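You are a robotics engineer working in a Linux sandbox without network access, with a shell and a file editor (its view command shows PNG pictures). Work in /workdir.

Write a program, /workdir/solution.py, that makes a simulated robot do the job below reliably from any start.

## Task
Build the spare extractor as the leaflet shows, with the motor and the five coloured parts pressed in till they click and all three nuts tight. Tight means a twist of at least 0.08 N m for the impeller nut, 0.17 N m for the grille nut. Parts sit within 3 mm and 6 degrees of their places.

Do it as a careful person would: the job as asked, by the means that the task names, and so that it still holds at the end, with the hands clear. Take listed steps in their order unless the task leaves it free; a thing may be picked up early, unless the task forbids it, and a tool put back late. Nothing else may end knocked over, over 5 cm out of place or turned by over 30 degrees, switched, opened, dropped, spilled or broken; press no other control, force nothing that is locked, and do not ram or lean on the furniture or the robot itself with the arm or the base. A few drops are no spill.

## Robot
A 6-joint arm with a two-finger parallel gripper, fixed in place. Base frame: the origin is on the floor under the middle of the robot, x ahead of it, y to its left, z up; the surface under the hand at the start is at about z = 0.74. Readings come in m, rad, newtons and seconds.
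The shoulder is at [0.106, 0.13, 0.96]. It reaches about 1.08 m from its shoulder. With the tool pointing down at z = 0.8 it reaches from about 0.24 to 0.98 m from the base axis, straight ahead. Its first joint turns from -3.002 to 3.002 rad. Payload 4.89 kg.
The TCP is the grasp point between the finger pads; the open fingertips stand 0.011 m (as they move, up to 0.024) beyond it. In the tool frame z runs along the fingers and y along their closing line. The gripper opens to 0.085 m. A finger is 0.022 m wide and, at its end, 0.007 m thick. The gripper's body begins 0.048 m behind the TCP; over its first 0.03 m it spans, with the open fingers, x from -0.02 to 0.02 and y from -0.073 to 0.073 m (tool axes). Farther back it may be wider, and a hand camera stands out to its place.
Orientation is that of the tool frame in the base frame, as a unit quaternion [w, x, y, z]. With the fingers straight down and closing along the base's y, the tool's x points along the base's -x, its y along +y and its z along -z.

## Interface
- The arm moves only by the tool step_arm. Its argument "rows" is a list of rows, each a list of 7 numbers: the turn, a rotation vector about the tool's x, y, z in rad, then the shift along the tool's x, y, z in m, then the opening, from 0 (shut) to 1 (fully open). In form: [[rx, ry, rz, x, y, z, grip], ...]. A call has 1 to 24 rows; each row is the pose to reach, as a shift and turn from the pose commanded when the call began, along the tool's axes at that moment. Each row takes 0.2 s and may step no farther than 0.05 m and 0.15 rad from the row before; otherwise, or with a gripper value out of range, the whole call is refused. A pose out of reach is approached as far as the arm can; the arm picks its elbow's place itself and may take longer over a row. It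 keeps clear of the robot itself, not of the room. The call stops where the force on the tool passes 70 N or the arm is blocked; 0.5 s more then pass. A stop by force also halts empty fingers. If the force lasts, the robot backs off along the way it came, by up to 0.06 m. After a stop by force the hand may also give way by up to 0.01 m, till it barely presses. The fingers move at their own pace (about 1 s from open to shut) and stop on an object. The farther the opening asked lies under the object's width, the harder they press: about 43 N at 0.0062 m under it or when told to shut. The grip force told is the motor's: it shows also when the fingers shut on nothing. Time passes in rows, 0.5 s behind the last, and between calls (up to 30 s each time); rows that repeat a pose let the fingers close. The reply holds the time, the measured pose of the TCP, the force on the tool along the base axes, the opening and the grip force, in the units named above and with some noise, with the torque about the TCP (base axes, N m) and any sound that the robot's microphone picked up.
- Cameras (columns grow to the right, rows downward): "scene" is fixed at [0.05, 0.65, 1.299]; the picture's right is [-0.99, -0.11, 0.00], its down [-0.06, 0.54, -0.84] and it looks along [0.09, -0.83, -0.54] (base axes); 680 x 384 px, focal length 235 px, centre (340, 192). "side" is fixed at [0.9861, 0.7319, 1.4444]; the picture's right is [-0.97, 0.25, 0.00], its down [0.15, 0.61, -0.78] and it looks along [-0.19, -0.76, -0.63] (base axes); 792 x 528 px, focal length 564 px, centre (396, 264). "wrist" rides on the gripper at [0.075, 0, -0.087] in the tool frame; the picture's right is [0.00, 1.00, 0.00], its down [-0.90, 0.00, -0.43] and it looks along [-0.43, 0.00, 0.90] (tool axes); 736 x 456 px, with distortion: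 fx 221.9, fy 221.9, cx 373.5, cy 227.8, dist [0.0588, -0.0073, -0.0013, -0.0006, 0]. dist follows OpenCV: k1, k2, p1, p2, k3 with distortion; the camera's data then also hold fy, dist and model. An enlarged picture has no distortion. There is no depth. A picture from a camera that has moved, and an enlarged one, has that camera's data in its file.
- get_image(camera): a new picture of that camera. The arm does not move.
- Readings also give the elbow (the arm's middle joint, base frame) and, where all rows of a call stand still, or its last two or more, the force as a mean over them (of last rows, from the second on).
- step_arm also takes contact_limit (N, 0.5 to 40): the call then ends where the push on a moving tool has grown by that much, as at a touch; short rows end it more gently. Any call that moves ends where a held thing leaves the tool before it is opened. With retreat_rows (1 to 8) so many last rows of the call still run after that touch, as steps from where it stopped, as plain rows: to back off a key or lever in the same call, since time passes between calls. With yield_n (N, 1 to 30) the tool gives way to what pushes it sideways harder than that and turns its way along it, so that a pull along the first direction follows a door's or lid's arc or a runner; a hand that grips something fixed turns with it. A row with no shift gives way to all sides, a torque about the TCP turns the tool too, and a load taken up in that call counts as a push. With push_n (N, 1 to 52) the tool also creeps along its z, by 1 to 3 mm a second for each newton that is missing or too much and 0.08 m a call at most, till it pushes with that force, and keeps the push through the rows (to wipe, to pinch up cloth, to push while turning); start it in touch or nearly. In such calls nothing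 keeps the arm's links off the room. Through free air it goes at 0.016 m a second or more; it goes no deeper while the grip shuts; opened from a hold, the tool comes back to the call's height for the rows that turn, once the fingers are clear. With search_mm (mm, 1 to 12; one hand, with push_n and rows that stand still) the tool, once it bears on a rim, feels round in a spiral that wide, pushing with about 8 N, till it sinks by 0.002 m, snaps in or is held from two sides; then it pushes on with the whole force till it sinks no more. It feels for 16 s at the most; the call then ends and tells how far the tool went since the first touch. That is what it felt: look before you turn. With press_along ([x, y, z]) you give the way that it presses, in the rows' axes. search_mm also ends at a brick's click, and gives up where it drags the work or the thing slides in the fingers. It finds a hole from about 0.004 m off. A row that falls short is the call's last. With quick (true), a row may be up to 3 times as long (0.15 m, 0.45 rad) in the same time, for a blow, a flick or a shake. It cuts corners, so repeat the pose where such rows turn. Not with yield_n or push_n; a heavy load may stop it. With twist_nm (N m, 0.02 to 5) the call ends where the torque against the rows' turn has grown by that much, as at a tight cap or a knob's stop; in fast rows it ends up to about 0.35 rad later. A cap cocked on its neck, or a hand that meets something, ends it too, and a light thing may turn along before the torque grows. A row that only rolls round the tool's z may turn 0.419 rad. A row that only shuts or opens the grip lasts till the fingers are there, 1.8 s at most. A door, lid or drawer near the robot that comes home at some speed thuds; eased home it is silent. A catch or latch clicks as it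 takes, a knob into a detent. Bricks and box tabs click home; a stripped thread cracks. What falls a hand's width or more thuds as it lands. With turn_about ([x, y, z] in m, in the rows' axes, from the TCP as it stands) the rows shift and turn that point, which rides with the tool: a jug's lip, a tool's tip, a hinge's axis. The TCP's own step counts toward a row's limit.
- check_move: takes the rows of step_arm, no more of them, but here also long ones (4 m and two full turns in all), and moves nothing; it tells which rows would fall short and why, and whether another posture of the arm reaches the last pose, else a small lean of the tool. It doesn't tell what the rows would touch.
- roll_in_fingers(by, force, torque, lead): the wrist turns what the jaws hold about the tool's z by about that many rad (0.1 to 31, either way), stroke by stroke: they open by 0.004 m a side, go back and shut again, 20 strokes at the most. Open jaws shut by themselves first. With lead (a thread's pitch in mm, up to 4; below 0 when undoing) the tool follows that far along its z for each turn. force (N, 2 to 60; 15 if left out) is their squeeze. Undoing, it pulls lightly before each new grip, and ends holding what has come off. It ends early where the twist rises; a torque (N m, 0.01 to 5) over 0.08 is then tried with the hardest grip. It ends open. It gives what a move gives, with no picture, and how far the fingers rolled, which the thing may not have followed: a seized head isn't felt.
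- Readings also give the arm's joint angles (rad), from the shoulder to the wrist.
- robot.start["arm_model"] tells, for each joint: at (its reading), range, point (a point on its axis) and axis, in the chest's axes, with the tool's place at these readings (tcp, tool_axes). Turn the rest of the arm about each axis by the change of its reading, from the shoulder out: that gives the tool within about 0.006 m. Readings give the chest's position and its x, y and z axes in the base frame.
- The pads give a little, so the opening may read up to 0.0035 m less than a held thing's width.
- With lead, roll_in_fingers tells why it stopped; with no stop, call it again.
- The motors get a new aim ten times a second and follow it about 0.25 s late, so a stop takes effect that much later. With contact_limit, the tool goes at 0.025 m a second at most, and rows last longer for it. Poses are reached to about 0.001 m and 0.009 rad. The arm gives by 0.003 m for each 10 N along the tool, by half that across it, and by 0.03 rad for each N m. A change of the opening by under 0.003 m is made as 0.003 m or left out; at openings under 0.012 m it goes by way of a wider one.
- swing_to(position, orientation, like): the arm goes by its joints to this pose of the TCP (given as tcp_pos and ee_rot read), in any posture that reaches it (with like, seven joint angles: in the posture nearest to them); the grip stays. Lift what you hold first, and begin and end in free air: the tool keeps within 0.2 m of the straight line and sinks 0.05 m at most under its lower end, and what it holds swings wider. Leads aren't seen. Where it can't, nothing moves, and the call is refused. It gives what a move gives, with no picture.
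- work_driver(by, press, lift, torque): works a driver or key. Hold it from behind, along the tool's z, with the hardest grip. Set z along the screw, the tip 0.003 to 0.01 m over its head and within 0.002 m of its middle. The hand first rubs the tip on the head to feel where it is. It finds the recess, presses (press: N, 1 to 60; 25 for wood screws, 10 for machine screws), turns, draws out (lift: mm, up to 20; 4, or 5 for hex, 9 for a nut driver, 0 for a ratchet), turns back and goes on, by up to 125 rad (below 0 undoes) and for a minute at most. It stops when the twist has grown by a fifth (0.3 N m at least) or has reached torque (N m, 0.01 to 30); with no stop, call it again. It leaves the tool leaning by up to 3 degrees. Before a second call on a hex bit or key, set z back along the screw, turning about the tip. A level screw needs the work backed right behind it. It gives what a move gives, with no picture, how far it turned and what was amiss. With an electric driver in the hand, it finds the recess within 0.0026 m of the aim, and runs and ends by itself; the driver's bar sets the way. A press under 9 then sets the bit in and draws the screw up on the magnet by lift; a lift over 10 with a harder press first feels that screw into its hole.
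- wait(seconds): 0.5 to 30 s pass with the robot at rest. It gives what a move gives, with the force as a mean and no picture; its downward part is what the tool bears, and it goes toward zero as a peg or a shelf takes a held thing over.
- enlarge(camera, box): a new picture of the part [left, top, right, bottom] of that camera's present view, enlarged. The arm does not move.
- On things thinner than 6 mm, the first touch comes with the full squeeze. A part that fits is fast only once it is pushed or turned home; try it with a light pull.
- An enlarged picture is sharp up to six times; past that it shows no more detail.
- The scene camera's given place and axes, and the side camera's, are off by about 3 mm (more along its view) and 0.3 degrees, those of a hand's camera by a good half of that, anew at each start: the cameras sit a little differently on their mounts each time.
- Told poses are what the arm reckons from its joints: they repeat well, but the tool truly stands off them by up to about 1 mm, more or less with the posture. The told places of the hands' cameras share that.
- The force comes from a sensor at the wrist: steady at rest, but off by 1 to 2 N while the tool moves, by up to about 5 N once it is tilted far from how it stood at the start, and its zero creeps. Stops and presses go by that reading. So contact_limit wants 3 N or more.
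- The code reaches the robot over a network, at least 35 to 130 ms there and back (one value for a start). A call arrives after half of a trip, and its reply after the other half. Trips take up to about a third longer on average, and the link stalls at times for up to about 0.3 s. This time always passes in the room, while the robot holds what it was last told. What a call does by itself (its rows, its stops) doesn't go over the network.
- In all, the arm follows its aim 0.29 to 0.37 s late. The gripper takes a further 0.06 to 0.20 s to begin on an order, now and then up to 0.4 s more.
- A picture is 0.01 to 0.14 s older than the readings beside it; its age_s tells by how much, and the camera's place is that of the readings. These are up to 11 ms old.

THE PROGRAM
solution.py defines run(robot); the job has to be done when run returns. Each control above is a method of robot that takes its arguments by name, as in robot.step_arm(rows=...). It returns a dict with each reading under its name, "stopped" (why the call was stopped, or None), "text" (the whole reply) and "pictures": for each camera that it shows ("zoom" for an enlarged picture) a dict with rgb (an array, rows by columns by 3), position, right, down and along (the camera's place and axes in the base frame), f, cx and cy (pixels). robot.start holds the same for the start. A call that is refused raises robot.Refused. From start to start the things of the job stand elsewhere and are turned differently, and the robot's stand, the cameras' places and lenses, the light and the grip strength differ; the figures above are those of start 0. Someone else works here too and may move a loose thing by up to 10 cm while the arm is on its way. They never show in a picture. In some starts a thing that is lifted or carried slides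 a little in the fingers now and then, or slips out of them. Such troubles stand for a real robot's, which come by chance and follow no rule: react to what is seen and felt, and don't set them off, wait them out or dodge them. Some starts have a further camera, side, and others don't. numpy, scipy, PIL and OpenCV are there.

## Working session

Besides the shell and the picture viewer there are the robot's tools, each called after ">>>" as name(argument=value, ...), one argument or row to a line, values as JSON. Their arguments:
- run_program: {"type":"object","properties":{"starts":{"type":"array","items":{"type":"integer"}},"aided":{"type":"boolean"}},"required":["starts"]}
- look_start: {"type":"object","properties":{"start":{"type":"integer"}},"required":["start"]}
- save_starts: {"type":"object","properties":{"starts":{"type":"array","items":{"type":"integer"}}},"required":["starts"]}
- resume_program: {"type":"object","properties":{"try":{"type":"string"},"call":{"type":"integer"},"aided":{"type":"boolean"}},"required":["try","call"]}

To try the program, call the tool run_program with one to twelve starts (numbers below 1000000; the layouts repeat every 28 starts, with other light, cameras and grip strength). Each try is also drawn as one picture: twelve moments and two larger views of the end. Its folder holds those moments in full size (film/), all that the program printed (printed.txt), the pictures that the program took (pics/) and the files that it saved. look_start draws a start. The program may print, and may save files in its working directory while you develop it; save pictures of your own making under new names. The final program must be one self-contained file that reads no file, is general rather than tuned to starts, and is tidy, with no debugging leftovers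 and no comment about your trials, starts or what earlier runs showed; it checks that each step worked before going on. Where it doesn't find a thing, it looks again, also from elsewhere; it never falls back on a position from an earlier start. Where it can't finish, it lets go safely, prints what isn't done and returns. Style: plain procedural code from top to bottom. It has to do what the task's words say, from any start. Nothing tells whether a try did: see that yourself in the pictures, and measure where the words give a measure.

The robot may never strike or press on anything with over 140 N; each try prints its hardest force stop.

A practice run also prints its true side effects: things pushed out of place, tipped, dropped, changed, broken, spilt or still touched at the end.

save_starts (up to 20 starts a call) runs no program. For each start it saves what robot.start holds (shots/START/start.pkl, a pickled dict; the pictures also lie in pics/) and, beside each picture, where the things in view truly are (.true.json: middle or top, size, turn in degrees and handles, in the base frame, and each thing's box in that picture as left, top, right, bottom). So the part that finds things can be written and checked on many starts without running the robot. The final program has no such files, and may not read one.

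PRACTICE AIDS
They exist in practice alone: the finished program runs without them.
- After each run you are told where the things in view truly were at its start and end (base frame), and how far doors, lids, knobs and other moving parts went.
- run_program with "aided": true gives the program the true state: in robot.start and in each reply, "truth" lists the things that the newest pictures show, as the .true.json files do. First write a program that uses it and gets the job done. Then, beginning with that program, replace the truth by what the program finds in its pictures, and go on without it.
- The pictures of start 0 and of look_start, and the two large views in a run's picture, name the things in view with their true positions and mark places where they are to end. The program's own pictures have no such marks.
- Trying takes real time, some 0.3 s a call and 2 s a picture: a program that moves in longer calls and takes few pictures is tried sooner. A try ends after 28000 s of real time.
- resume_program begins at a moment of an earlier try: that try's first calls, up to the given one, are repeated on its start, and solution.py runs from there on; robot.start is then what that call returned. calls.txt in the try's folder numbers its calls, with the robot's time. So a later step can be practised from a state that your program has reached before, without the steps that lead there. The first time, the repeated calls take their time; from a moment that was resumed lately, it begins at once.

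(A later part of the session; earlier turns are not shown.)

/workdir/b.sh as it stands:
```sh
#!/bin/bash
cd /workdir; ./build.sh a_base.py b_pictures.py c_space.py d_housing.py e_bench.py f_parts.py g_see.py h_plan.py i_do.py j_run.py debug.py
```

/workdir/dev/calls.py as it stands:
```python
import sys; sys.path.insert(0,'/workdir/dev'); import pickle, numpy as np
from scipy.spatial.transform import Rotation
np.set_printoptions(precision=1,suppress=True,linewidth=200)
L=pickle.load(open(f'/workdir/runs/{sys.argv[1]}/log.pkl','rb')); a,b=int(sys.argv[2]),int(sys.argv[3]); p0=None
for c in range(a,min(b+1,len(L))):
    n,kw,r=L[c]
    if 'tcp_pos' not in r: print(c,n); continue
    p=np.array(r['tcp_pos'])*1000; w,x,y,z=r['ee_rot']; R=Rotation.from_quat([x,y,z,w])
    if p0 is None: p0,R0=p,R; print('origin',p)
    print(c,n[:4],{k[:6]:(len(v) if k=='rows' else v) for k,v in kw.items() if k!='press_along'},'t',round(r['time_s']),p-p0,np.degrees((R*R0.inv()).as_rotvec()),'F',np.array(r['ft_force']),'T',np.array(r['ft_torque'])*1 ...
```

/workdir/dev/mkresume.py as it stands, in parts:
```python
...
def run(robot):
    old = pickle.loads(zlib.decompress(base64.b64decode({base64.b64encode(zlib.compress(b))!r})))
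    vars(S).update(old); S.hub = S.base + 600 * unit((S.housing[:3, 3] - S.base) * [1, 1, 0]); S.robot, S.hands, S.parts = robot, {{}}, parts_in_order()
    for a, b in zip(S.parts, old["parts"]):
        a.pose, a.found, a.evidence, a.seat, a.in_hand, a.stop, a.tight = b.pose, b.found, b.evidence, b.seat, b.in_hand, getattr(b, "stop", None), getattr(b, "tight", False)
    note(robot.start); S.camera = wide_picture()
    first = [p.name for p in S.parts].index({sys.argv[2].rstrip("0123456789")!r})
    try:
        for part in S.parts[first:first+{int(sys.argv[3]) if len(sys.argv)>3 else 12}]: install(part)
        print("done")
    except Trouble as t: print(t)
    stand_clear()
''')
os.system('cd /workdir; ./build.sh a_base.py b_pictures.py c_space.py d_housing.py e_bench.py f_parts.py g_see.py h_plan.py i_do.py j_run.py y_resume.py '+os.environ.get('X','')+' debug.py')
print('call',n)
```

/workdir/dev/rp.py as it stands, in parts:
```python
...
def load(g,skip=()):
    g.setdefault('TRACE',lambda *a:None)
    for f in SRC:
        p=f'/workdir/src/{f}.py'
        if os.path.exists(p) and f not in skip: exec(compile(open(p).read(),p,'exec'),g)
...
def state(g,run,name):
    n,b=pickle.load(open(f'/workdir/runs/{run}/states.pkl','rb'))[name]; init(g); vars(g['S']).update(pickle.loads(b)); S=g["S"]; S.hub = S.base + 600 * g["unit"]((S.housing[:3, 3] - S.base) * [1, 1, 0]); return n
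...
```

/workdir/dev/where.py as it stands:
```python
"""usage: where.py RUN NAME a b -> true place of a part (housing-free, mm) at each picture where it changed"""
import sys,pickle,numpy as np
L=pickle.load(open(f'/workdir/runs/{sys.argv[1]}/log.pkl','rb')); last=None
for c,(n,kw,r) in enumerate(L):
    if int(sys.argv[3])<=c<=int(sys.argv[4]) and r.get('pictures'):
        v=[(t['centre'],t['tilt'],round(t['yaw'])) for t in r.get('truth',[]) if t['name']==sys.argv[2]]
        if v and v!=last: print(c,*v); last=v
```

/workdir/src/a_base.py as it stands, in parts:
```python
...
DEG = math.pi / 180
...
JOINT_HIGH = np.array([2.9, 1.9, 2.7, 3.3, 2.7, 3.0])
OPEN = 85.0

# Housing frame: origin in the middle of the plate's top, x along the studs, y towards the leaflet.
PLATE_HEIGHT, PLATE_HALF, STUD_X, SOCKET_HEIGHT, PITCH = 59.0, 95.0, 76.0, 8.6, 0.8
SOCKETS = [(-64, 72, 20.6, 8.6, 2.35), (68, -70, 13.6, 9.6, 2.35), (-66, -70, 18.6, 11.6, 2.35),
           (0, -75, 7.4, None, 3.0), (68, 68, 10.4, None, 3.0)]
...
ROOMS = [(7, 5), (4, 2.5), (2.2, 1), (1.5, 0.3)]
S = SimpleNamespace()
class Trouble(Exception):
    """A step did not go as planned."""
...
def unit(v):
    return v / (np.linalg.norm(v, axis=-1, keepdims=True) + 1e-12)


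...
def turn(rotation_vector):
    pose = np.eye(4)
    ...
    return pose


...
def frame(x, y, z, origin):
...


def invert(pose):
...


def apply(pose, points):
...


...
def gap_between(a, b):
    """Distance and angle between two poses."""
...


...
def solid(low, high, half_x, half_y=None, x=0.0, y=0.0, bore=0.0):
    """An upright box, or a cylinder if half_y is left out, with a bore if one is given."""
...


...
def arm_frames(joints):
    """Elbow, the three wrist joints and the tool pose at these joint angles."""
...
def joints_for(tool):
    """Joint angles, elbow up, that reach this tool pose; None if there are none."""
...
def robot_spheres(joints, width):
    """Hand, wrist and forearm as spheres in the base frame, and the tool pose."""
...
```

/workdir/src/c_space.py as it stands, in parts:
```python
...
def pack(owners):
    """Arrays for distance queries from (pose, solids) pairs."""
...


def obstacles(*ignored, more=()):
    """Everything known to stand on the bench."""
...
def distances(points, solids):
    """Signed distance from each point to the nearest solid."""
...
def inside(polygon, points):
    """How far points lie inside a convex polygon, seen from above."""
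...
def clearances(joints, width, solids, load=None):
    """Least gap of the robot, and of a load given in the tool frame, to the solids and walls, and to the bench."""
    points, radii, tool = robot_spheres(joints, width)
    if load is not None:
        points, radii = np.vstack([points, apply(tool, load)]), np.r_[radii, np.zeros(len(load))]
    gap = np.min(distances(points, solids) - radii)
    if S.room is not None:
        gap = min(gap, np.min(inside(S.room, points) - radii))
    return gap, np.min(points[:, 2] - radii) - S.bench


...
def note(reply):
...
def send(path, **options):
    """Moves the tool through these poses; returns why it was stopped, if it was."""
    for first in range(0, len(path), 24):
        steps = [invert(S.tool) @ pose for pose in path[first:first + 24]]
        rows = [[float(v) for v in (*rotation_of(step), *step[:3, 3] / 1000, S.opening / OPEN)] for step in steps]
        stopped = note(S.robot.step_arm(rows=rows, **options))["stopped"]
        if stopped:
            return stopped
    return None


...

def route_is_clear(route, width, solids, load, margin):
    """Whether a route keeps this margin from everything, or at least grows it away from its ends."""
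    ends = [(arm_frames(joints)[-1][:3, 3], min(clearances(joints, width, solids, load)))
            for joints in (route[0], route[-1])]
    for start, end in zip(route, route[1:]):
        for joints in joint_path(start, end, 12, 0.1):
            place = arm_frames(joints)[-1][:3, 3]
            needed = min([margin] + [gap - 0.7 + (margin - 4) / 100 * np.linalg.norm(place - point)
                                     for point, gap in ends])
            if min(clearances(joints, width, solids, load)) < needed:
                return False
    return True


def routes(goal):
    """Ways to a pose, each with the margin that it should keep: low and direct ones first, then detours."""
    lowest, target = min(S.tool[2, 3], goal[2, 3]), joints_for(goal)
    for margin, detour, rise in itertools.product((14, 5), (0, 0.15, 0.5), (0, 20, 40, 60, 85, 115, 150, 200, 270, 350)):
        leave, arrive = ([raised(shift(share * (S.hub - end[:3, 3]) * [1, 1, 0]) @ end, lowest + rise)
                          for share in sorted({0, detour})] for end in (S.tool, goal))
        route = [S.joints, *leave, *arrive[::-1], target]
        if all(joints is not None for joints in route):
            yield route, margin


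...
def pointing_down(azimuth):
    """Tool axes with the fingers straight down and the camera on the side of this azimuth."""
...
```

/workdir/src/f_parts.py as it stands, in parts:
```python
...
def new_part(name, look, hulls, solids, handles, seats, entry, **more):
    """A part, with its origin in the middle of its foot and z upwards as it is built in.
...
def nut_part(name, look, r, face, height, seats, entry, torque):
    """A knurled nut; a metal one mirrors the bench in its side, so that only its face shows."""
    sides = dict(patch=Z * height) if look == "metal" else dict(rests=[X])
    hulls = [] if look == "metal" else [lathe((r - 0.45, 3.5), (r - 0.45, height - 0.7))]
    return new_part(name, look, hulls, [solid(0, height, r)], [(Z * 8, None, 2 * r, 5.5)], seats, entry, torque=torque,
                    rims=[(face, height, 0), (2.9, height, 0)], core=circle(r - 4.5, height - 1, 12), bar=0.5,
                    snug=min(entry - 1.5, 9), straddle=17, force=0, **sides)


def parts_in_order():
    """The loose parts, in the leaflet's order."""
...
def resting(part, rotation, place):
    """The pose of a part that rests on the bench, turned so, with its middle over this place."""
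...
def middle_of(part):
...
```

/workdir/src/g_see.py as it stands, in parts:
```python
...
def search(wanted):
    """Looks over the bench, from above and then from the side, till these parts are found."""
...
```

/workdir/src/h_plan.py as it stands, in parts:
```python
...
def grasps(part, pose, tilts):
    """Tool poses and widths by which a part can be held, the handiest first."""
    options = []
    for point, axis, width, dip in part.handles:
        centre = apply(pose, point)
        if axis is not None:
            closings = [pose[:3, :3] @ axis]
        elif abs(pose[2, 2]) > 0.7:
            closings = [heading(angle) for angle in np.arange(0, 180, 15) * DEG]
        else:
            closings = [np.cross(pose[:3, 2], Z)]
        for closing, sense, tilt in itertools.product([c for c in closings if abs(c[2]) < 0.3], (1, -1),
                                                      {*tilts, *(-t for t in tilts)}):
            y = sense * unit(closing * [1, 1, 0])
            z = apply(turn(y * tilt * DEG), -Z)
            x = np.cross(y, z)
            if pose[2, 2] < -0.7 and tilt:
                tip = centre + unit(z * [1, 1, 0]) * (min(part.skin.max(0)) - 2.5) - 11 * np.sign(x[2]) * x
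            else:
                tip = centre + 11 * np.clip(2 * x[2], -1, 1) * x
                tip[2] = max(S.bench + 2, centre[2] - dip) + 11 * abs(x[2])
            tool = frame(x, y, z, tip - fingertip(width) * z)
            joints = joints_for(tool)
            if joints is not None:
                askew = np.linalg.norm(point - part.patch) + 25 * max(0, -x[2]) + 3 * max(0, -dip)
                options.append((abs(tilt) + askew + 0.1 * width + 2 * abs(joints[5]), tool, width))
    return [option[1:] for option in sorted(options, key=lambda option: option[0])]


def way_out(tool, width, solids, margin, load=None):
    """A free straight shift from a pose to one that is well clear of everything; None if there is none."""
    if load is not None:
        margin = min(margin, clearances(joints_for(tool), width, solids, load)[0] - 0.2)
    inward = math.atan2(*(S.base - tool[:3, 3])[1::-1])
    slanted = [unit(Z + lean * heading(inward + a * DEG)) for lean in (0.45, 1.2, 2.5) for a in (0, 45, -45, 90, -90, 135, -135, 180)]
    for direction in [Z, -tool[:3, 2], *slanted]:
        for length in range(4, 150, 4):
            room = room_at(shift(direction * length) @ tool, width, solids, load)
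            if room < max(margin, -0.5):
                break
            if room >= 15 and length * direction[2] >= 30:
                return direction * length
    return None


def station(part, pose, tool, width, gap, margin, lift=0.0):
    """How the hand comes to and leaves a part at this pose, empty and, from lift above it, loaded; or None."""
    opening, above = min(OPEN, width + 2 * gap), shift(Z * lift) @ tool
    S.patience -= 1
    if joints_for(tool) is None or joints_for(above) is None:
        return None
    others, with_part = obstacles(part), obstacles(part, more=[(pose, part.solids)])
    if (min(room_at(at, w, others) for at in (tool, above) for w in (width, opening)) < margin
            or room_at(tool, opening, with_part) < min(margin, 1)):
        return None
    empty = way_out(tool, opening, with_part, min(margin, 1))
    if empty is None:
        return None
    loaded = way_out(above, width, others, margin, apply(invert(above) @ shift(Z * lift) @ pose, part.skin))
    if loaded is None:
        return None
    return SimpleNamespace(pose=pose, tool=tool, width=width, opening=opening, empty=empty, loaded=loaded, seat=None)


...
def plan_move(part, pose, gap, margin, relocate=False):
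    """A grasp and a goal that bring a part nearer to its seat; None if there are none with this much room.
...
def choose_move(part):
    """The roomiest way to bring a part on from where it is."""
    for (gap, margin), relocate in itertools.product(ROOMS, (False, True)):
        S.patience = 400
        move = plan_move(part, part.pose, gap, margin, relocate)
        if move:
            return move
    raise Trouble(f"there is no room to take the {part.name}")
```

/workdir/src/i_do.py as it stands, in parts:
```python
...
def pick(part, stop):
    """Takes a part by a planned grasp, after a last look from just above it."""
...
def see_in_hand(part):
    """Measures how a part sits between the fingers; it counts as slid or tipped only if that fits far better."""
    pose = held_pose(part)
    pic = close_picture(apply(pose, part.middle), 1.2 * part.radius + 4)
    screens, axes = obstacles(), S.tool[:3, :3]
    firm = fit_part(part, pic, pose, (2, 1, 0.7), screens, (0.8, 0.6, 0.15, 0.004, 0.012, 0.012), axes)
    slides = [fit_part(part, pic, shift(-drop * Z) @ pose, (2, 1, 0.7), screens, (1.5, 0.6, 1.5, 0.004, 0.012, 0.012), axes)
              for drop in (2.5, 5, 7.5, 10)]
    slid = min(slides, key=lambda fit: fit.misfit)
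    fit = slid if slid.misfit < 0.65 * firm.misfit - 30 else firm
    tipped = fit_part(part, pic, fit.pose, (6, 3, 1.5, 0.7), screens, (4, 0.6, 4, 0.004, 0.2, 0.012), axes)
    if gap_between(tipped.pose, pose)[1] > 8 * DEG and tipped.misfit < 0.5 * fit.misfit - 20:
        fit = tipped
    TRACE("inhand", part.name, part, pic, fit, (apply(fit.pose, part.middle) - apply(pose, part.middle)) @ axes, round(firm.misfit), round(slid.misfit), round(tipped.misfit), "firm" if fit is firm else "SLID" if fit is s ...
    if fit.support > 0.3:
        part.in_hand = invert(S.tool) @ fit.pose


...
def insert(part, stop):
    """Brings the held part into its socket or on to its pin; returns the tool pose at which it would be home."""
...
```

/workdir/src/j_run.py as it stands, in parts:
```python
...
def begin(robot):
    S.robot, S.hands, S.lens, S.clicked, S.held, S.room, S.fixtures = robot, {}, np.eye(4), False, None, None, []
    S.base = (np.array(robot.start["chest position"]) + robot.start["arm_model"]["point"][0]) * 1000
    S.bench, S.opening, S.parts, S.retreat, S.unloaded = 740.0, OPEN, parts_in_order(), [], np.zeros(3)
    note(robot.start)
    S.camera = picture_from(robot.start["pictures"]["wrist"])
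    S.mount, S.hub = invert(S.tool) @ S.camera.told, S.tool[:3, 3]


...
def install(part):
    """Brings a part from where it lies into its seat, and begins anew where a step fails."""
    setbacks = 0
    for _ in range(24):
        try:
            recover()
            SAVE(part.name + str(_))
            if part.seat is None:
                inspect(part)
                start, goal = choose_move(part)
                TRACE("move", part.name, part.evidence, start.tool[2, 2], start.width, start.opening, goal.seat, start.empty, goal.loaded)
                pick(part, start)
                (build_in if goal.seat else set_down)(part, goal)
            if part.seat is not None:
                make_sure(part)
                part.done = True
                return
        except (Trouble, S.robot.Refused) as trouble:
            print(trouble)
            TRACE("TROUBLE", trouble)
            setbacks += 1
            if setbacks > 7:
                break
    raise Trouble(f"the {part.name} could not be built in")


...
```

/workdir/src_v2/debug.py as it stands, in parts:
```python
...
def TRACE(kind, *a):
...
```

>>> run_program(
  starts=[13],
  aided=true,
)

```text
start 13: the program ran to its end; ended at 66 s after 700 calls; force stops 0; side effects: none; picture: runs/031_start13/film.png
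truly, at the start (base frame, m): inlet ring middle [0.085, -0.652, 0.754], turned 153.0 degrees; fan impeller middle [0.309, -0.755, 0.752], turned 29.0 degrees; fan grille middle [0.738, -0.717, 0.766], turned -177.0 degrees; timer module middle [0.205, -0.869, 0.751], turned -50.0 degrees; humidity sensor middle [0.196, -0.544, 0.749], turned -123.0 degrees; terminal block middle [0.318, -0.65, 0.748], turned 47.0 degrees; motor capacitor middle [0.542, -0.607, 0.75], turned 87.0 degrees; pilot lamp middle [0.56, -0.526, 0.747], turned 120.0 degrees; fan motor middle [0.198, -0.785, 0.76], turned -12.0 degrees; impeller nut middle [0.247, -0.576, 0.746], turned -169.0 degrees; grille nut middle [0.387, -0.604, 0.747], turned -155.0 degrees; grille nut middle [0.745, -0.559, 0.747], turned 145.0 degrees
truly, at the end (base frame, m): inlet ring middle [0.085, -0.652, 0.754], turned 153.0 degrees; fan impeller middle [0.309, -0.755, 0.752], turned 29.0 degrees; fan grille middle [0.738, -0.717, 0.766], turned -177.0 degrees; timer module middle [0.205, -0.869, 0.751], turned -50.0 degrees; humidity sensor middle [0.196, -0.544, 0.749], turned -123.0 degrees; terminal block middle [0.318, -0.65, 0.748], turned 47.0 degrees; motor capacitor middle [0.542, -0.607, 0.75], turned 87.0 degrees; pilot lamp middle [0.56, -0.526, 0.747], turned 120.0 degrees; fan motor middle [0.198, -0.785, 0.76], turned -12.0 degrees; impeller nut middle [0.247, -0.576, 0.746], turned -169.0 degrees; grille nut middle [0.387, -0.604, 0.747], turned -155.0 degrees; grille nut middle [0.745, -0.559, 0.747], turned 145.0 degrees
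would fall short: row 4, 5, 6, 7, 8 (row 4: the arm would meet the robot's body; short by 0.052 m and 0.209 rad; no clear posture reaches the last pose from here; it does with the tool turned by [-0.227, 0.0, 0.122] rad about the base axes)
every row is in reach
would fall short: row 7, 8 (row 7: the arm would meet the robot's body; short by 0.021 m and 0.384 rad; no clear posture reaches the last pose from here; it does with the tool turned by [0.262, -0.052, 0.0] rad about the base axes)
every row is in reach
```

```bash
cd /workdir; cat > dev/probe.py <<'E'
import sys,pickle,re,numpy as np,collections
sys.path.insert(0,'/workdir'); import solution as M
np.set_printoptions(precision=2,suppress=True,linewidth=200)
base,out=pickle.load(open(sys.argv[1]+'/probe.pkl','rb')); M.S.base=base; M.S.hands={}
why=collections.Counter(); D=[]
for J,t in out:
    m=re.search(r'\(row (\d+): ([^;]*)',t)
    why[m.group(2) if m else t[:20]]+=1
    k=int(m.group(1))-1 if m else 8
    if t.startswith('REF'): continue
    def gaps(j):
        p,r,_=M.robot_spheres(j,85)
        post=np.hypot(p[:,0]+101,p[:,1]+176)-r
        plat=M.distances(p,M.pack([(np.eye(4),[M.solid(0,798,155,165,x=0,y=-55)])]))-r
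        return post.min(),plat.min(),post.argmin()-len(p)
    D+=[(0,*gaps(j),*j) for j in J[:k]]
    if m and 'body' in m.group(2): D.append((1,*gaps(J[k]),*J[k]))
    elif m: print(m.group(2),J[k])
print(why); D=np.array(D)
ok=D[D[:,0]==0]; bad=D[D[:,0]==1]
print('ok post',np.sort(ok[:,1])[:12],'plat',np.sort(ok[:,2])[:12])
print(len(bad)); b=bad[np.argsort(-np.minimum(bad[:,1],bad[:,2]+30))]; print(b[:40,1:])
E
python dev/probe.py runs/031_start13 | tail -60
```

```text
joint 6 at its end (1 is at the shoulder) [-1.98  0.09  1.64  1.75  1.24  1.41]
joint 6 at its end (1 is at the shoulder) [-1.17  0.59  2.25  2.79  2.44  2.07]
joint 6 at its end (1 is at the shoulder) [-1.6  -0.05  2.09  2.04  1.57  1.94]
joint 3 at its end (1 is at the shoulder) [-1.92  1.06  0.89  2.34  2.24  1.33]
joint 6 at its end (1 is at the shoulder) [-1.73  0.25  1.38  1.63  1.57  1.82]
joint 6 at its end (1 is at the shoulder) [-1.55  0.03  1.84  1.93  2.26  2.  ]
joint 6 at its end (1 is at the shoulder) [-1.49  0.48  1.83  1.38  1.15  1.51]
joint 6 at its end (1 is at the shoulder) [ 1.03  0.25  2.09  2.24  1.88 -2.52]
joint 6 at its end (1 is at the shoulder) [ 0.68  0.54  1.81  1.67  2.19 -2.6 ]
joint 6 at its end (1 is at the shoulder) [ 1.03  0.38  2.13  2.3   2.13 -2.43]
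joint 6 at its end (1 is at the shoulder) [-1.38  0.2   2.21  1.83  2.14  2.28]
joint 6 at its end (1 is at the shoulder) [ 0.75 -0.04  2.04  2.    1.57 -2.53]
joint 6 at its end (1 is at the shoulder) [-1.56  0.44  1.76  1.33  1.5   1.74]
joint 6 at its end (1 is at the shoulder) [-1.19  0.35  1.74  1.15  1.19  1.86]
joint 6 at its end (1 is at the shoulder) [ 1.86  0.18  1.96  2.18  2.01 -1.72]
joint 6 at its end (1 is at the shoulder) [-1.95  0.69  1.24  1.93  1.57  1.69]
joint 6 at its end (1 is at the shoulder) [ 0.8   0.27  2.52  2.55  1.94 -2.74]
Counter({'every row is in reac': 403, "the arm would meet the robot's body": 240, 'joint 6 at its end (1 is at the shoulder)': 54, 'joint 3 at its end (1 is at the shoulder)': 3})
ok post [17.19 18.18 18.3  18.48 18.53 18.65 18.74 18.9  18.9  19.42 20.34 20.56] plat [ 8.94 18.18 27.12 27.58 34.13 35.9  39.12 41.94 45.34 45.96 48.81 52.44]
240
[[182.43 168.09 -11.    -0.82  -0.11   2.27   1.19   1.29   2.64]
 [165.2  297.55  -9.     1.98  -0.14   2.31   2.99   2.23   2.32]
 [150.92 129.53  -9.    -1.26   0.31   2.39   1.82   1.03   1.67]
 [258.46 113.22  -9.     1.15   0.19   2.48   2.29   2.25  -2.3 ]
 [258.66 111.42  -9.     1.41   0.21   2.24   1.48   1.86  -1.97]
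 [363.04 108.42  -9.     0.33   0.47   2.47   2.27   2.37  -2.84]
 [127.26 355.92  -9.     1.62  -0.23   2.1    1.62   2.54  -1.73]
 [115.92 154.39  -9.     0.03  -0.35   2.45   1.17   1.13  -2.84]
 [ 90.93 156.31  -9.     0.75  -0.22   2.36   1.17   1.29  -2.76]
 [ 77.17 266.79  -9.    -1.95   0.87   1.51   1.81   2.43   1.62]
 [ 69.12 290.56  -9.    -2.08   0.95   1.36   2.92   1.91   1.49]
 [ 60.56 325.25  -9.     0.5   -0.33   1.93   1.27   1.28  -2.79]
 [ 59.33 384.64  -9.     0.9   -0.3    1.93   1.64   1.57  -0.57]
 [ 51.16 268.09 -11.    -1.85   0.36   1.83   2.03   1.92   1.6 ]
 [ 49.12 246.33 -11.    -1.86   0.3    1.95   2.16   1.94   1.7 ]
 [ 47.18 390.59  -9.    -2.06   0.83   0.99   1.49   1.56   1.45]
 [ 44.8  315.28 -15.    -1.88  -0.22   1.91   1.69   1.57  -1.88]
 [ 44.73 274.36 -15.    -1.89  -0.21   2.05   1.84   1.57   0.03]
 [ 44.73 236.22  -8.    -1.88  -0.2    2.15   1.95   1.57  -0.71]
 [ 42.24  96.21  -9.    -1.89   0.53   1.95   1.64   1.87   1.82]
 [ 41.74 354.53 -15.    -1.9   -0.2    2.04   2.13   1.52  -0.08]
 [ 41.09 269.85  -8.    -1.88  -0.26   2.07   1.57   2.29   1.18]
 [ 40.22 126.13  -8.    -1.87  -0.15   2.3    1.83   1.51  -0.51]
 [ 40.16 446.64 -10.    -1.9    0.37   1.29   1.52   1.48  -1.43]
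 [ 39.97 206.81 -15.    -1.9   -0.06   2.25   2.18   1.57  -0.14]
 [ 39.37 215.88 -15.    -1.9   -0.12   2.17   2.05   1.57  -1.19]
 [ 39.01 406.87 -10.    -1.91   0.38   1.52   1.9    1.57  -2.07]
 [ 38.24 328.49 -15.    -1.91  -0.18   1.98   2.     1.53  -1.23]
 [ 38.09 268.95 -10.    -1.92   0.37   1.58   1.3    2.02  -0.72]
 [ 38.06 292.87 -15.    -1.91  -0.19   2.04   1.96   1.58  -0.88]
 [ 38.01  90.22 -14.    -1.91   0.15   2.37   2.4    1.93   1.42]
 [ 37.2  130.33 -15.    -1.92  -0.     2.22   1.68   1.2    1.18]
 [ 36.92 327.42 -15.    -1.91  -0.2    1.87   1.67   1.57  -1.27]
 [ 36.9  267.43 -15.    -1.92  -0.17   2.06   1.88   1.32  -1.59]
 [ 36.7  397.72 -11.    -1.92   0.33   1.52   1.74   1.76  -0.13]
 [ 35.94 242.44 -11.    -1.92   0.35   1.73   1.63   1.76   0.56]
 [ 35.34 375.79 -11.    -1.92   0.29   1.69   1.98   1.57  -0.29]
 [ 35.22 223.47 -15.    -1.93  -0.17   2.11   1.8    1.49  -0.09]
 [ 34.56 382.51 -15.    -1.92  -0.14   1.98   2.27   1.55   0.77]
 [ 34.09 337.19 -15.    -1.93  -0.2    1.9    1.7    1.57  -0.34]]
```

```bash
cd /workdir; cat > dev/probe2.py <<'E'
import sys,pickle,re,numpy as np,collections,glob,json
sys.path.insert(0,'/workdir'); import solution as M
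np.set_printoptions(precision=2,suppress=True,linewidth=200)
base,out=pickle.load(open(sys.argv[1]+'/probe.pkl','rb')); M.S.base=base; M.S.hands={}
ok=[];bad=[]
for J,t in out:
    m=re.search(r'\(row (\d+): ([^;]*)',t); k=int(m.group(1))-1 if m else 8
    ok+=list(J[:k])
    if m and 'body' in m.group(2): bad.append(J[k])
def dist(j,post):
    p,r,_=M.robot_spheres(j,85); return np.hypot(p[-17:-8,0]-post[0],p[-17:-8,1]-post[1])
for post in [(-101,-176),(-100,-180),(-100,-170),(-90,-176),(-110,-176),(-100,-190)]:
    O=np.array([dist(j,post) for j in ok]); B=np.array([dist(j,post) for j in bad]); lim=O.min(0)
    print(post,lim.round(),'unexplained',(np.min(B-lim,1)>0).sum(), 'worst',np.sort(np.min(B-lim,1))[-24:-10].round())
print('69:',dist([-1.895,.433,2.299,2.934,.876,1.623],(-101,-176)).round(),dist([-1.92,.548,2.334,3.117,.819,1.895],(-101,-176)).round())
for s in range(28):
    r=pickle.load(open(f'/workdir/shots/{s}/start.pkl','rb')); T={}
    for f in glob.glob(f'/workdir/shots/{s}/pics/*.true.json'):
        j=json.load(open(f)); j=j if isinstance(j,list) else j.get('things',j)
        for t in j: T[t['name'],tuple(t['centre'])]=1
    g=[]
    for n,c in T:
        tool=M.pointing_down(0); tool[:3,3]=np.array(c)*1000+[0,0,10]; j=M.joints_for(tool)
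        if j is None: tool=M.pointing_down(2); tool[:3,3]=np.array(c)*1000+[0,0,10]; j=M.joints_for(tool)
        if j is not None: g.append((dist(j,(-101,-176)).min().round(),n))
    j0=np.delete(r['joint angles'],2)
    if min(g)[0]<170 or dist(j0,(-101,-176)).min()<170: print(s,'start',dist(j0,(-101,-176)).min().round(),sorted(g)[:3])
E
python dev/probe2.py runs/031_start13
```

```text
(-101, -176) [111. 103.  77.  73.  77.  74.  85.  93.  84.] unexplained 34 worst [ 3.  4.  4.  6.  6.  7.  9.  9. 16. 19. 20. 31. 32. 41.]
(-100, -180) [108.  99.  73.  71.  74.  72.  85.  90.  81.] unexplained 32 worst [ 4.  5.  5.  5.  5.  7.  9. 10. 18. 18. 19. 36. 39. 40.]
(-100, -170) [112. 108.  81.  74.  78.  75.  84.  95.  87.] unexplained 32 worst [ 3.  3.  3.  4.  8.  8.  8.  9. 13. 19. 22. 24. 24. 45.]
(-90, -176) [100.  96.  70.  62.  67.  64.  74.  84.  75.] unexplained 33 worst [ 3.  4.  4.  5.  6.  7.  8.  9. 14. 20. 27. 33. 38. 51.]
(-110, -176) [119. 107.  83.  82.  84.  83.  94. 100.  91.] unexplained 43 worst [ 5.  5.  6.  6.  6.  7.  9. 10. 13. 18. 20. 28. 31. 33.]
(-100, -190) [105.  90.  67.  66.  68.  69.  86.  85.  75.] unexplained 35 worst [ 3.  4.  5.  6.  6.  6.  9. 11. 15. 15. 16. 37. 45. 50.]
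69: [151. 137. 124. 112. 104.  98.  97.  99. 104.] [136. 127. 119. 111. 104.  99.  95.  92.  91.]
6 start 167.0 [(np.float64(326.0), 'timer module'), (np.float64(364.0), 'inlet ring'), (np.float64(371.0), 'fan impeller')]
12 start 168.0 [(np.float64(299.0), 'fan impeller'), (np.float64(385.0), 'terminal block'), (np.float64(400.0), 'humidity sensor')]
13 start 153.0 [(np.float64(146.0), 'inlet ring'), (np.float64(168.0), 'humidity sensor'), (np.float64(196.0), 'impeller nut')]
22 start 163.0 [(np.float64(120.0), 'terminal block'), (np.float64(166.0), 'impeller nut'), (np.float64(172.0), 'fan motor')]
24 start 138.0 [(np.float64(455.0), 'fan motor'), (np.float64(475.0), 'grille nut'), (np.float64(477.0), 'humidity sensor')]
27 start 95.0 [(np.float64(110.0), 'impeller nut'), (np.float64(163.0), 'humidity sensor'), (np.float64(176.0), 'fan motor')]
```

```bash
cd /workdir; cat > dev/picks2.py <<'E'
import sys,glob,os,re,collections
C=collections.defaultdict(str)
for d in sorted(glob.glob('/workdir/runs/*')):
    if os.path.basename(d)<(sys.argv[1] if len(sys.argv)>1 else '024') or not os.path.exists(d+'/trace.txt'): continue
    T=open(d+'/trace.txt').read().split('\n'); key=None; mv=None
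    for l in T:
        m=re.match(r'\d+ move (.*?) (\d\.\d\d) (-?\d\.\d\d) (\S+) (\S+) (None|\()',l)
        h=re.match(r'\d+ hover .* up (\S+)',l)
        if m: mv=m
        elif h and mv: key=(mv.group(1).split()[-1], round(float(h.group(1))), float(mv.group(4)))
        elif ' grip ' in l and key and float(mv.group(3))>-0.9: C[key]+='.'; on=True
        elif ' grip ' in l: on=False
        elif key and on and 'STOPPED' in l and 'left the tool' in l: C[key]=C[key][:-1]+'D'; print(d[-12:],l.split()[0],key)
        elif key and on and 'not between' in l: C[key]=C[key][:-1]+'N'
    on=False
for k in sorted(C): print(k,C[k])
E
sed -i 's/key=None; mv=None/key=None; mv=None; on=False/' dev/picks2.py; python dev/picks2.py; python dev/where.py 029_start68 'terminal block' 50 80; python dev/calls.py 029_start68 63 70; cat dev/crops.py
```

```text
s/024_start2 142 ('sensor', 0, 26.0)
s/027_start2 227 ('timer', 0, 36.0)
/029_start65 166 ('sensor', 0, 26.0)
/029_start66 83 ('block', 0, 40.0)
/029_start66 182 ('sensor', 0, 26.0)
/029_start68 378 ('capacitor', 0, 19.6)
/029_start70 152 ('sensor', 0, 26.0)
('block', 0, 40.0) ...................D..N....
('capacitor', 0, 19.6) ................D....
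('capacitor', 0, 27.0) .
('grille', 1, 48.0) .......
('lamp', 0, 13.6) ...................
('motor', 0, 40.0) ..................
('sensor', -1, 18.0) .
('sensor', 0, 18.0) .
('sensor', 0, 26.0) ..D..........D.D.....D.
('sensor', 0, 27.0) .
('timer', -1, 22.0) .
('timer', 0, 22.0) .
('timer', 0, 36.0) .....D.N............
50 ([0.653, -0.483, 0.748], 90, 101)
72 ([0.61, -0.42, 0.748], 90, 102)
origin [ 667.2 -480.   797.3]
63 step {'rows': 3} t 127 [0. 0. 0.] [0. 0. 0.] F [1.  2.9 2.2] T [-24. -15.  27.] w 54.0 
64 enlarge
65 step {'rows': 8, 'contac': 8} t 130 [ -0.3   0.1 -29.3] [0. 0. 0.] F [0.5 3.4 2.2] T [-31. -22.  35.] w 54.0 
66 step {'rows': 3} t 131 [  0.5   0.7 -32.3] [0. 0. 0.] F [0.3 3.1 2. ] T [-29. -22.  31.] w 54.0 
67 step {'rows': 1} t 133 [  0.4   0.6 -32.3] [0. 0. 0.] F [0.3 3.1 1.9] T [-29. -21.  32.] w 32.8 
68 step {'rows': 3} t 134 [  0.4   0.6 -32.3] [0. 0. 0.] F [0.2 2.7 1.8] T [-24. -21.  28.] w 32.8 
69 step {'rows': 1} t 135 [  0.4   0.6 -32.3] [0. 0. 0.] F [0.1 2.7 1.6] T [-24. -20.  29.] w 54.0 
70 step {'rows': 5} t 137 [0.6 0.9 0.3] [0.2 0.4 0. ] F [0.8 3.  1.5] T [-27. -11.  26.] w 54.0 
import sys,pickle,cv2,re; sys.path.insert(0,'/workdir/dev'); from rp import sheet
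pat=re.compile(sys.argv[1]); ims=[]
for run in sys.argv[2:]:
    for n,k,m,j in pickle.load(open(f'/workdir/runs/{run}/crops.pkl','rb')):
        if pat.search(f'{n} {k} {m}'): ims.append(cv2.imdecode(j,1))
print(len(ims)); sheet(ims[:54],9)
```

```bash
cd /workdir; cat dev/why.py; cat > dev/heights.py <<'E'
import sys,glob,os,re,pickle,numpy as np,collections
from scipy.spatial.transform import Rotation
H=collections.defaultdict(list)
for d in sorted(glob.glob('/workdir/runs/*')):
    if os.path.basename(d)<sys.argv[1] or not os.path.exists(d+'/trace.txt'): continue
    L=pickle.load(open(d+'/log.pkl','rb')); g=None
    for l in open(d+'/trace.txt'):
        m=re.match(r'\d+ move (.*?) (\d\.\d\d) (-?\d\.\d\d) (\S+) (\S+) (None|\()',l)
        if m: key=('tilt' if float(m.group(3))>-0.9 else 'down', 'bench' if m.group(6)=='None' else 'seat')
        elif ' grip ' in l: g=int(l.split()[0])
        elif ' inhand ' in l and g:
            zs=[]
            for c in range(g+1,int(l.split()[0])):
                r=L[c-1][2]
                if 'rows' in L[c][1] and 'tcp_pos' in r:
                    w,x,y,z=r['ee_rot']; zs+=list((Rotation.from_quat([x,y,z,w]).apply(np.array(L[c][1]['rows'])[:,3:6])+r['tcp_pos'])[:,2])
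            H[key].append((max(zs)-L[g][2]['tcp_pos'][2])*1000); H[key+('rows',)].append(len(zs)); g=None
for k in sorted(H): print(k,len(H[k]),np.percentile(H[k],[10,25,50,75,90,100]).round())
E
python dev/heights.py 029
```

```text
import sys; sys.path.insert(0,'/workdir/dev'); import rp, cv2, numpy as np, pickle
np.set_printoptions(precision=2,suppress=True,linewidth=200,legacy='1.25')
rp.load(globals())
def why(goal,width,rises=(0,40,115,270)):
    solids, load = obstacles(), None if S.held is None else apply(S.held.in_hand, S.held.skin)
    lowest, target = min(S.tool[2, 3], goal[2, 3]), joints_for(goal)
    print('from',S.joints,S.tool[:3,3],'to',target,goal[:3,3])
    for rise in rises:
        lifts = [raised(pose, lowest + rise) for pose in (S.tool, goal) if pose[2, 3] < lowest + rise]
        if any(j is None for j in lifts): print(rise,'unreach',[j is None for j in lifts]); continue
        route=[S.joints,*lifts,target]
        for w in {round(S.width),round(width or S.width)}:
            ends = [(arm_frames(joints)[-1][:3, 3], min(clearances(joints, w, solids, load))) for joints in (route[0], route[-1])]
            bad=None
            for i,(a,b) in enumerate(zip(route,route[1:])):
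                for joints in joint_path(a,b,12,0.1):
                    place = arm_frames(joints)[-1][:3, 3]; needed = min([14.0] + [gap - 0.7 + 0.1 * np.linalg.norm(place - point) for point, gap in ends]); c=clearances(joints,w,solids,load)
                    if min(c)<needed and not bad: bad=(i,place.round(),np.round(c,1),round(needed,1),[round(e[1],1) for e in ends])
            print(rise,w,bad)
def state(run,name): return rp.state(globals(),run,name)
('down', 'bench') 24 [ 32.  33.  54.  72. 104. 133.]
('down', 'bench', 'rows') 24 [14. 16. 19. 24. 34. 41.]
('down', 'seat') 111 [103. 104. 134. 142. 149. 158.]
('down', 'seat', 'rows') 111 [17. 18. 21. 25. 28. 50.]
('tilt', 'bench') 66 [ 34.  51.  91. 116. 118. 302.]
('tilt', 'bench', 'rows') 66 [29. 30. 32. 38. 40. 50.]
('tilt', 'seat') 1 [154. 154. 154. 154. 154. 154.]
('tilt', 'seat', 'rows') 1 [21. 21. 21. 21. 21. 21.]
```

```bash
cd /workdir; cp -r src src_v3; cat > /tmp/e.py <<'E'
import sys; sys.path.insert(0,'/workdir/dev'); from ed import sub
sub('a_base.py','''OPEN = 85.0
''','''OPEN = 85.0

# The post on the robot's stand, from the shoulder's axis, and the room that the arm has to leave round it.
POST_OFFSET, POST_RADIUS = np.array([-161.0, -176.0]), 45.0
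''')
sub('c_space.py','''    gap = np.min(distances(points, solids) - radii)
    if S.room''','''    post = np.linalg.norm(points[:, :2] - S.base[:2] - POST_OFFSET, axis=1) - POST_RADIUS
    gap = np.min(np.minimum(distances(points, solids), post) - radii)
    if S.room''')
sub('c_space.py','''        stopped = note(S.robot.step_arm(rows=rows, **options))["stopped"]
        if stopped:
            return stopped
''','''        reply = note(S.robot.step_arm(rows=rows, **options))
        if reply["stopped"] or "out of reach" in reply["text"]:
            return reply["stopped"] or "a pose was out of reach"
''')
sub('c_space.py','''def route_is_clear(''','''def level_way(start, end):
    """Postures between two others that keep the tool on the direct arc round the robot."""
    ends = [arm_frames(joints)[-1][:3, 3] - S.base for joints in (start, end)]
    postures = []
    for share in np.linspace(0, 1, math.ceil(abs(end - start).max() / 0.4) + 1)[1:-1]:
        joints, place = start + share * (end - start), ends[0] + share * (ends[1] - ends[0])
        place[:2] = unit(place[:2]) * np.interp(share, (0, 1), [np.linalg.norm(point[:2]) for point in ends])
        level = joints_for(frame(*arm_frames(joints)[-1][:3, :3].T, S.base + place))
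        postures.append(level if level is not None and abs(level - joints).max() < 0.7 else joints)
    return postures


def route_is_clear(''')
sub('c_space.py','''        route = [S.joints, *leave, *arrive[::-1], target]
        if all(joints is not None for joints in route):
            yield route, margin
''','''        if all(joints is not None for joints in (*leave, *arrive, target)):
            for between in (level_way(leave[-1], arrive[-1]), []):
                yield [S.joints, *leave, *between, *arrive[::-1], target], margin
''')
sub('h_plan.py','length * direction[2] >= 30:','length * direction[2] >= (30 if load is None else 22):')
E
python /tmp/e.py; ./b.sh; cat dev/rp.py | head -70
```

```text
1821 /workdir/solution.py
import pickle,cv2,glob,numpy as np,os,sys
SRC='a_base b_pictures c_space d_housing e_bench f_parts g_see h_plan i_do j_run'.split()
def load(g,skip=()):
    g.setdefault('TRACE',lambda *a:None)
    for f in SRC:
        p=f'/workdir/src/{f}.py'
        if os.path.exists(p) and f not in skip: exec(compile(open(p).read(),p,'exec'),g)
def log(run):
    L=pickle.load(open(f'/workdir/runs/{run}/log.pkl','rb'))
    F=sorted(glob.glob(f'/workdir/runs/{run}/pics/*.png'),key=lambda f:int(os.path.basename(f).split('_')[0]))
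    by={}
    for f in F:
        n,k=os.path.basename(f)[:-4].split('_'); by.setdefault(k,[]).append(f)
    for name,kw,r in L:
        for k,c in (r.get('pictures') or {}).items(): c['file']=by[k].pop(0)
    return L
def rgb(c):
    return dict(c,rgb=cv2.imread(c['file'])[...,::-1].copy())
def pictures(g,run):
    """all hand pictures of a run, as the program's picture objects"""
    S=g['S']; L=log(run); out=[]
    for i,(name,kw,r) in enumerate(L):
        g['note'](r)
        for k,c in (r.get('pictures') or {}).items():
            if k in('wrist','zoom'):
                p=g['picture_from'](rgb(c)); p.kind=k; p.call=i; p.truth=r.get('truth'); p.file=c['file']; out.append(p)
    return out
def init(g,run=None):
    S=g['S']; S.base=np.array([60,0,960.]); S.hands={}; S.lens=np.eye(4); S.bench=740.; S.clicked=False; S.held=None; S.room=None; S.parts=[]; S.fixtures=[]; S.opening=85.; S.home=np.array([580.,-42,1115])
    if run: S.housing,S.lens=pickle.load(open(f'/workdir/runs/{run}/housing.pkl','rb')); S.bench=S.housing[2,3]-59.0
class Replay:
    replay=True
    class Refused(Exception): pass
    def __init__(s,run): s.L=log(run); s.i=0; s.start=s._r(s.L[0][2])
    def _r(s,r):
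        r=dict(r)
        if r.get('pictures'): r['pictures']={k:rgb(c) for k,c in r['pictures'].items()}
        return r
    def __getattr__(s,name):
        def call(**kw):
            s.i+=1
            if s.i>=len(s.L) or s.L[s.i][0]!=name: raise SystemExit(f'replay diverges at {s.i}: {name}')
            return s._r(s.L[s.i][2])
        return call
def crop(g,pic,part,pose,size=240,text=''):
    pts,_=g['part_outline'](part,pic,pose); px=g['project'](pic,g['apply'](pose,pts)); c=g['project'](pic,g['apply'](pose,part.middle))
    h=max(14,1.7*part.radius/g['grain_of'](pic,pose[:3,3])); k=size/(2*h)
    M=np.array([[k,0,size/2-k*c[0]],[0,k,size/2-k*c[1]]]); im=cv2.warpAffine(pic.rgb,M,(size,size))[...,::-1].clip(0,255).astype(np.uint8).copy()
    for p in px@M[:,:2].T+M[:,2]: cv2.circle(im,(int(round(p[0])),int(round(p[1]))),1,(255,0,255),-1)
    cv2.putText(im,text,(2,12),0,.42,(0,255,255),1); return im
def sheet(ims,cols,out='/workdir/dev/a.png'):
    ims=list(ims); ims+=[ims[0]*0]*(-len(ims)%cols)
    cv2.imwrite(out,np.vstack([np.hstack(ims[i:i+cols]) for i in range(0,len(ims),cols)]))
def state(g,run,name):
    n,b=pickle.load(open(f'/workdir/runs/{run}/states.pkl','rb'))[name]; init(g); vars(g['S']).update(pickle.loads(b)); S=g["S"]; S.hub = S.base + 600 * g["unit"]((S.housing[:3, 3] - S.base) * [1, 1, 0]); return n
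def pic_at(g,run,call,L=None):
    L=L or log(run); S=g['S']
    for name,kw,r in L[:call+1]: g['note'](r)
    k,c=list(L[call][2]['pictures'].items())[0]; p=g['picture_from'](rgb(c)); p.truth=L[call][2].get('truth'); p.call=call; return p
```

```bash
cd /workdir; cat > dev/moved.py <<'E'
import sys,glob,os,re,pickle,numpy as np
sys.path.insert(0,'/workdir/dev'); from why import *
TN=['terminal block','humidity sensor','timer module','pilot lamp','motor capacitor','fan motor','inlet ring','fan impeller','impeller nut','fan grille']
for d in sorted(glob.glob('/workdir/runs/*')):
    run=os.path.basename(d)
    if run<sys.argv[1] or not os.path.exists(d+'/states.pkl') : continue
    st=pickle.load(open(d+'/states.pkl','rb'))
    if 'terminal block0' not in st: continue
    state(run,'terminal block0'); L=pickle.load(open(d+'/log.pkl','rb')); grips=[(int(l.split()[0]),l) for l in open(d+'/trace.txt') if ' grip ' in l]
    last={}
    for c,(n,kw,r) in enumerate(L):
        if not r.get('pictures'): continue
        T={t['name']:t for t in r.get('truth',[]) if t['name'] in TN}
        for k,t in T.items():
            p=np.array(t['centre'])*1000; nm=S.parts[TN.index(k)].name
            if k in last and np.linalg.norm(p-last[k][1])>25 and p[2]<775 and last[k][1][2]<775 and not any(last[k][0]<=g<=c and nm in l and abs(float(l.split()[-4 if l.split()[-4][0]!='[' else -5].strip('[')) or 1)>=0 for g,l in grips):
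                o=min((np.linalg.norm((v[1]-p)[:2]),kk) for kk,v in last.items() if kk!=k and v[1][2]<775) if len(last)>1 else 0
                print(run,last[k][0],c,k,'by',round(np.linalg.norm(p-last[k][1])),'to',apply(invert(S.housing),p)[:2].round(),'edge',inside(S.top,p).round(),'next',np.round(o[0]),o[1])
            last[k]=(c,p)
E
python dev/moved.py 024 2>&1 | tail -30
```

```text
024_start0 154 180 fan motor by 90 to [ 186. -119.] edge 127.0 next 62.0 impeller nut
027_start0 228 251 fan grille by 62 to [-296.   15.] edge 262.0 next 242.0 pilot lamp
Traceback (most recent call last):
  File "/workdir/dev/moved.py", line 17, in <module>
    o=min((np.linalg.norm((v[1]-p)[:2]),kk) for kk,v in last.items() if kk!=k and v[1][2]<775) if len(last)>1 else 0
      ~~~^^^^^^^^^^^^^^^^^^^^^^^^^^^^^^^^^^^^^^^^^^^^^^^^^^^^^^^^^^^^^^^^^^^^^^^^^^^^^^^^^^^^^
ValueError: min() iterable argument is empty
```

```bash
cd /workdir; sed -i 's/if kk!=k and v\[1\]\[2\]<775) if len(last)>1 else 0/if kk!=k) if len(last)>1 else 0/' dev/moved.py; python dev/moved.py 024 2>&1 | tail -30
```

```text
024_start0 154 180 fan motor by 90 to [ 186. -119.] edge 127.0 next 62.0 impeller nut
027_start0 228 251 fan grille by 62 to [-296.   15.] edge 262.0 next 240.0 terminal block
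029_start61 620 625 fan grille by 57 to [-232.  105.] edge 354.0 next 171.0 terminal block
029_start67 415 417 fan motor by 79 to [282.  32.] edge 279.0 next 96.0 inlet ring
```

```bash
cd /workdir; nproc; cat > dev/mc.py <<'E'
import os; os.environ['OMP_NUM_THREADS']=os.environ['OPENBLAS_NUM_THREADS']='1'
import sys,glob,pickle,time,multiprocessing as mp
sys.path.insert(0,'/workdir/dev'); from why import *
runs=[os.path.basename(d) for d in sorted(glob.glob('/workdir/runs/029*'))]
def one(seed):
    rng=np.random.default_rng(seed); run=runs[rng.integers(len(runs))]
    st=pickle.load(open(f'/workdir/runs/{run}/states.pkl','rb')); keys=[k for k in st if not k.startswith('grille')]
    k=keys[rng.integers(len(keys))]; state(run,k); part=[p for p in S.parts if p.name==k.rstrip('0123456789')][0]
    if part.pose is None or part.seat is not None: return None
    a=middle_of(part); b=S.housing[:3,3]
    for _ in range(200):
        p=a+(b-a)*rng.uniform()*(rng.uniform()<.4)+rng.normal(0,45,3)
        ways=[0*Z]+part.rests+([2*X] if part.ends=='label' else [])
        pose=resting(part,turn(Z*rng.uniform(0,6.3))@turn(ways[rng.integers(len(ways))]*math.pi/2),p); sk=apply(pose,part.skin)
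        loc=apply(invert(S.housing),p)
        if distances(sk,obstacles(part)).min()>0.5 and inside(S.top,sk).min()>5 and abs(loc[:2]).max()>100: break
    else: return None
    part.pose=pose; t=time.time(); gap=distances(sk,obstacles(part)).min(); fix=distances(sk,pack(S.fixtures)).min()
    try: choose_move(part); ok='ok'
    except Trouble:
        ok='FAIL'; keep=S.parts; S.parts=[q for q in keep if q is part or q.seat]
        try: choose_move(part); ok='NEIGHBOUR'
        except Trouble: pass
    return seed,run,k,ok,round(gap),round(fix),round(pose[2,2]),loc[:2].round(),round(np.linalg.norm((p-S.base)[:2])),round(time.time()-t)
if __name__=='__main__':
    R=[r for r in mp.Pool(int(sys.argv[2])).map(one,range(int(sys.argv[1])),1) if r]
    print(len(R))
    for r in R:
        if r[3]!='ok': print(*r)
E
time python dev/mc.py 300 $(nproc)
```

```text
2
298
8 029_start69 timer1 FAIL 20 20 0 [ 19. 103.] 934 0
9 029_start66 impeller nut0 FAIL 53 219 0 [-337.  -97.] 654 14
13 029_start70 impeller nut0 FAIL 20 56 0 [ -94. -167.] 740 14
31 029_start67 impeller nut0 FAIL 53 53 0 [172. -85.] 622 27
54 029_start65 humidity sensor1 NEIGHBOUR 2 2 0 [122.  37.] 798 1
74 029_start61 impeller nut0 FAIL 132 166 0 [ 275. -160.] 633 27
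138 029_start68 capacitor0 FAIL 4 4 0 [-117. -104.] 823 0
196 029_start63 impeller nut0 FAIL 62 62 0 [ -15. -164.] 579 24
233 029_start60 terminal block1 NEIGHBOUR 1 10 0 [130.   8.] 779 0
259 029_start63 motor0 FAIL 3 3 1 [ -16. -101.] 641 7
real	1m15.381s
user	2m22.463s
sys	0m3.134s
```

```bash
cd /workdir; cat > /tmp/e.py <<'E'
import sys; sys.path.insert(0,'/workdir/dev'); from ed import sub
sub('h_plan.py','np.linalg.norm(point - part.patch) + 25','np.linalg.norm(point - Z * part.solids[0][2]) + 25')
sub('f_parts.py','''    return new_part(name, look, hulls, [solid(0, height, r)], [(Z * 8, None, 2 * r, 5.5)], seats, entry, torque=torque,
''','''    handles = [(Z * 8, None, 2 * r, 5.5), (Z * 17.5, None, 2 * r, 11)]
    return new_part(name, look, hulls, [solid(0, height, r)], handles, seats, entry, torque=torque,
''')
sub('h_plan.py','''    if joints_for(tool) is None or joints_for(above) is None:
        return None
''','''    if joints_for(tool) is None or joints_for(above) is None:
        return None
    if any(distance < 20 and angle < 0.2 for distance, angle in (gap_between(tool, other) for other in S.shunned)):
        return None
''')
sub('h_plan.py','''    """The roomiest way to bring a part on from where it is."""
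    for (gap, margin), relocate in itertools.product(ROOMS, (False, True)):
        S.patience = 400
        move = plan_move(part, part.pose, gap, margin, relocate)
        if move:
            return move
    raise Trouble(f"there is no room to take the {part.name}")
''','''    """The roomiest way to bring a part on from where it is, or else to carry off a neighbour that is in the way."""
    loose = [other for other in S.parts if other.found and other.seat is None and other is not part]
    neighbours = [other for other in loose if distances(apply(other.pose, other.skin), pack([(part.pose, part.solids)])).min() < 35]
    for mover in [part, *neighbours]:
        for (gap, margin), relocate in itertools.product(ROOMS, (False, True) if mover is part else (True,)):
            S.patience = 400
            move = plan_move(mover, mover.pose, gap, margin, relocate)
            if move:
                return mover, *move
    S.shunned = []
    raise Trouble(f"there is no room to take the {part.name}")
''')
sub('j_run.py','''    """Brings a part from where it lies into its seat, and begins anew where a step fails."""
    setbacks = 0
    for _ in range(24):
''','''    """Brings a part from where it lies into its seat.

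    Where a step fails it begins anew, and by another grasp if it has failed in the same way before.
    """
    setbacks, planned, S.shunned = [], [], []
    for _ in range(24):
''')
sub('j_run.py','''                start, goal = choose_move(part)
''','''                mover, start, goal = choose_move(part)
                planned = [start.tool, goal.tool]
''')
sub('j_run.py','TRACE("move", part.name, part.evidence','TRACE("move", mover.name, mover.evidence')
sub('j_run.py','''                pick(part, start)
                (build_in if goal.seat else set_down)(part, goal)
''','''                pick(mover, start)
                (build_in if goal.seat else set_down)(mover, goal)
''')
sub('j_run.py','''            setbacks += 1
            if setbacks > 7:
                break
''','''            if str(trouble) in setbacks:
                S.shunned, planned = S.shunned + planned, []
            setbacks.append(str(trouble))
            if len(setbacks) > 9 or sum("not found" in text for text in setbacks) > 1:
                break
''')
sub('j_run.py','''S.bench, S.opening, S.parts, S.retreat, S.unloaded = 740.0, OPEN, parts_in_order(), [], np.zeros(3)''','''S.bench, S.opening, S.parts, S.retreat, S.shunned, S.unloaded = 740.0, OPEN, parts_in_order(), [], [], np.zeros(3)''')
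sub('i_do.py','''    if gap_between(tipped.pose, pose)[1] > 8 * DEG and tipped.misfit < 0.5 * fit.misfit - 20:''','''    if (gap_between(tipped.pose, pose)[1] > 8 * DEG or fit.support < 0.45) and tipped.misfit < 0.5 * fit.misfit - 20:''')
E
python /tmp/e.py; ./b.sh; sed -i 's/S.parts=\[\]; S.fixtures=\[\];/S.parts=[]; S.shunned=[]; S.fixtures=[];/' dev/rp.py; sed -i 's/S.robot, S.hands, S.parts = robot/S.shunned = []; S.robot, S.hands, S.parts = robot/' dev/mkresume.py
python - <<'E'
s=open('/workdir/dev/mc.py').read()
s=s.replace("""    try: choose_move(part); ok='ok'""","""    part.pose=pose; keep=S.parts
    for q in S.parts:
        for r in parts_in_order():
            if r.name==q.name: q.handles=r.handles
    try: ok='ok' if choose_move(part)[0] is part else 'other'""")
open('/workdir/dev/mc.py','w').write(s)
E
time python dev/mc.py 300 2
```

```text
1834 /workdir/solution.py
298
8 029_start69 timer1 FAIL 20 20 0 [ 19. 103.] 934 1
54 029_start65 humidity sensor1 other 2 2 0 [122.  37.] 798 0
138 029_start68 capacitor0 other 4 4 0 [-117. -104.] 823 0
233 029_start60 terminal block1 other 1 10 0 [130.   8.] 779 0
259 029_start63 motor0 FAIL 3 3 1 [ -16. -101.] 641 7
real	0m26.240s
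user	0m50.672s
sys	0m0.914s
```

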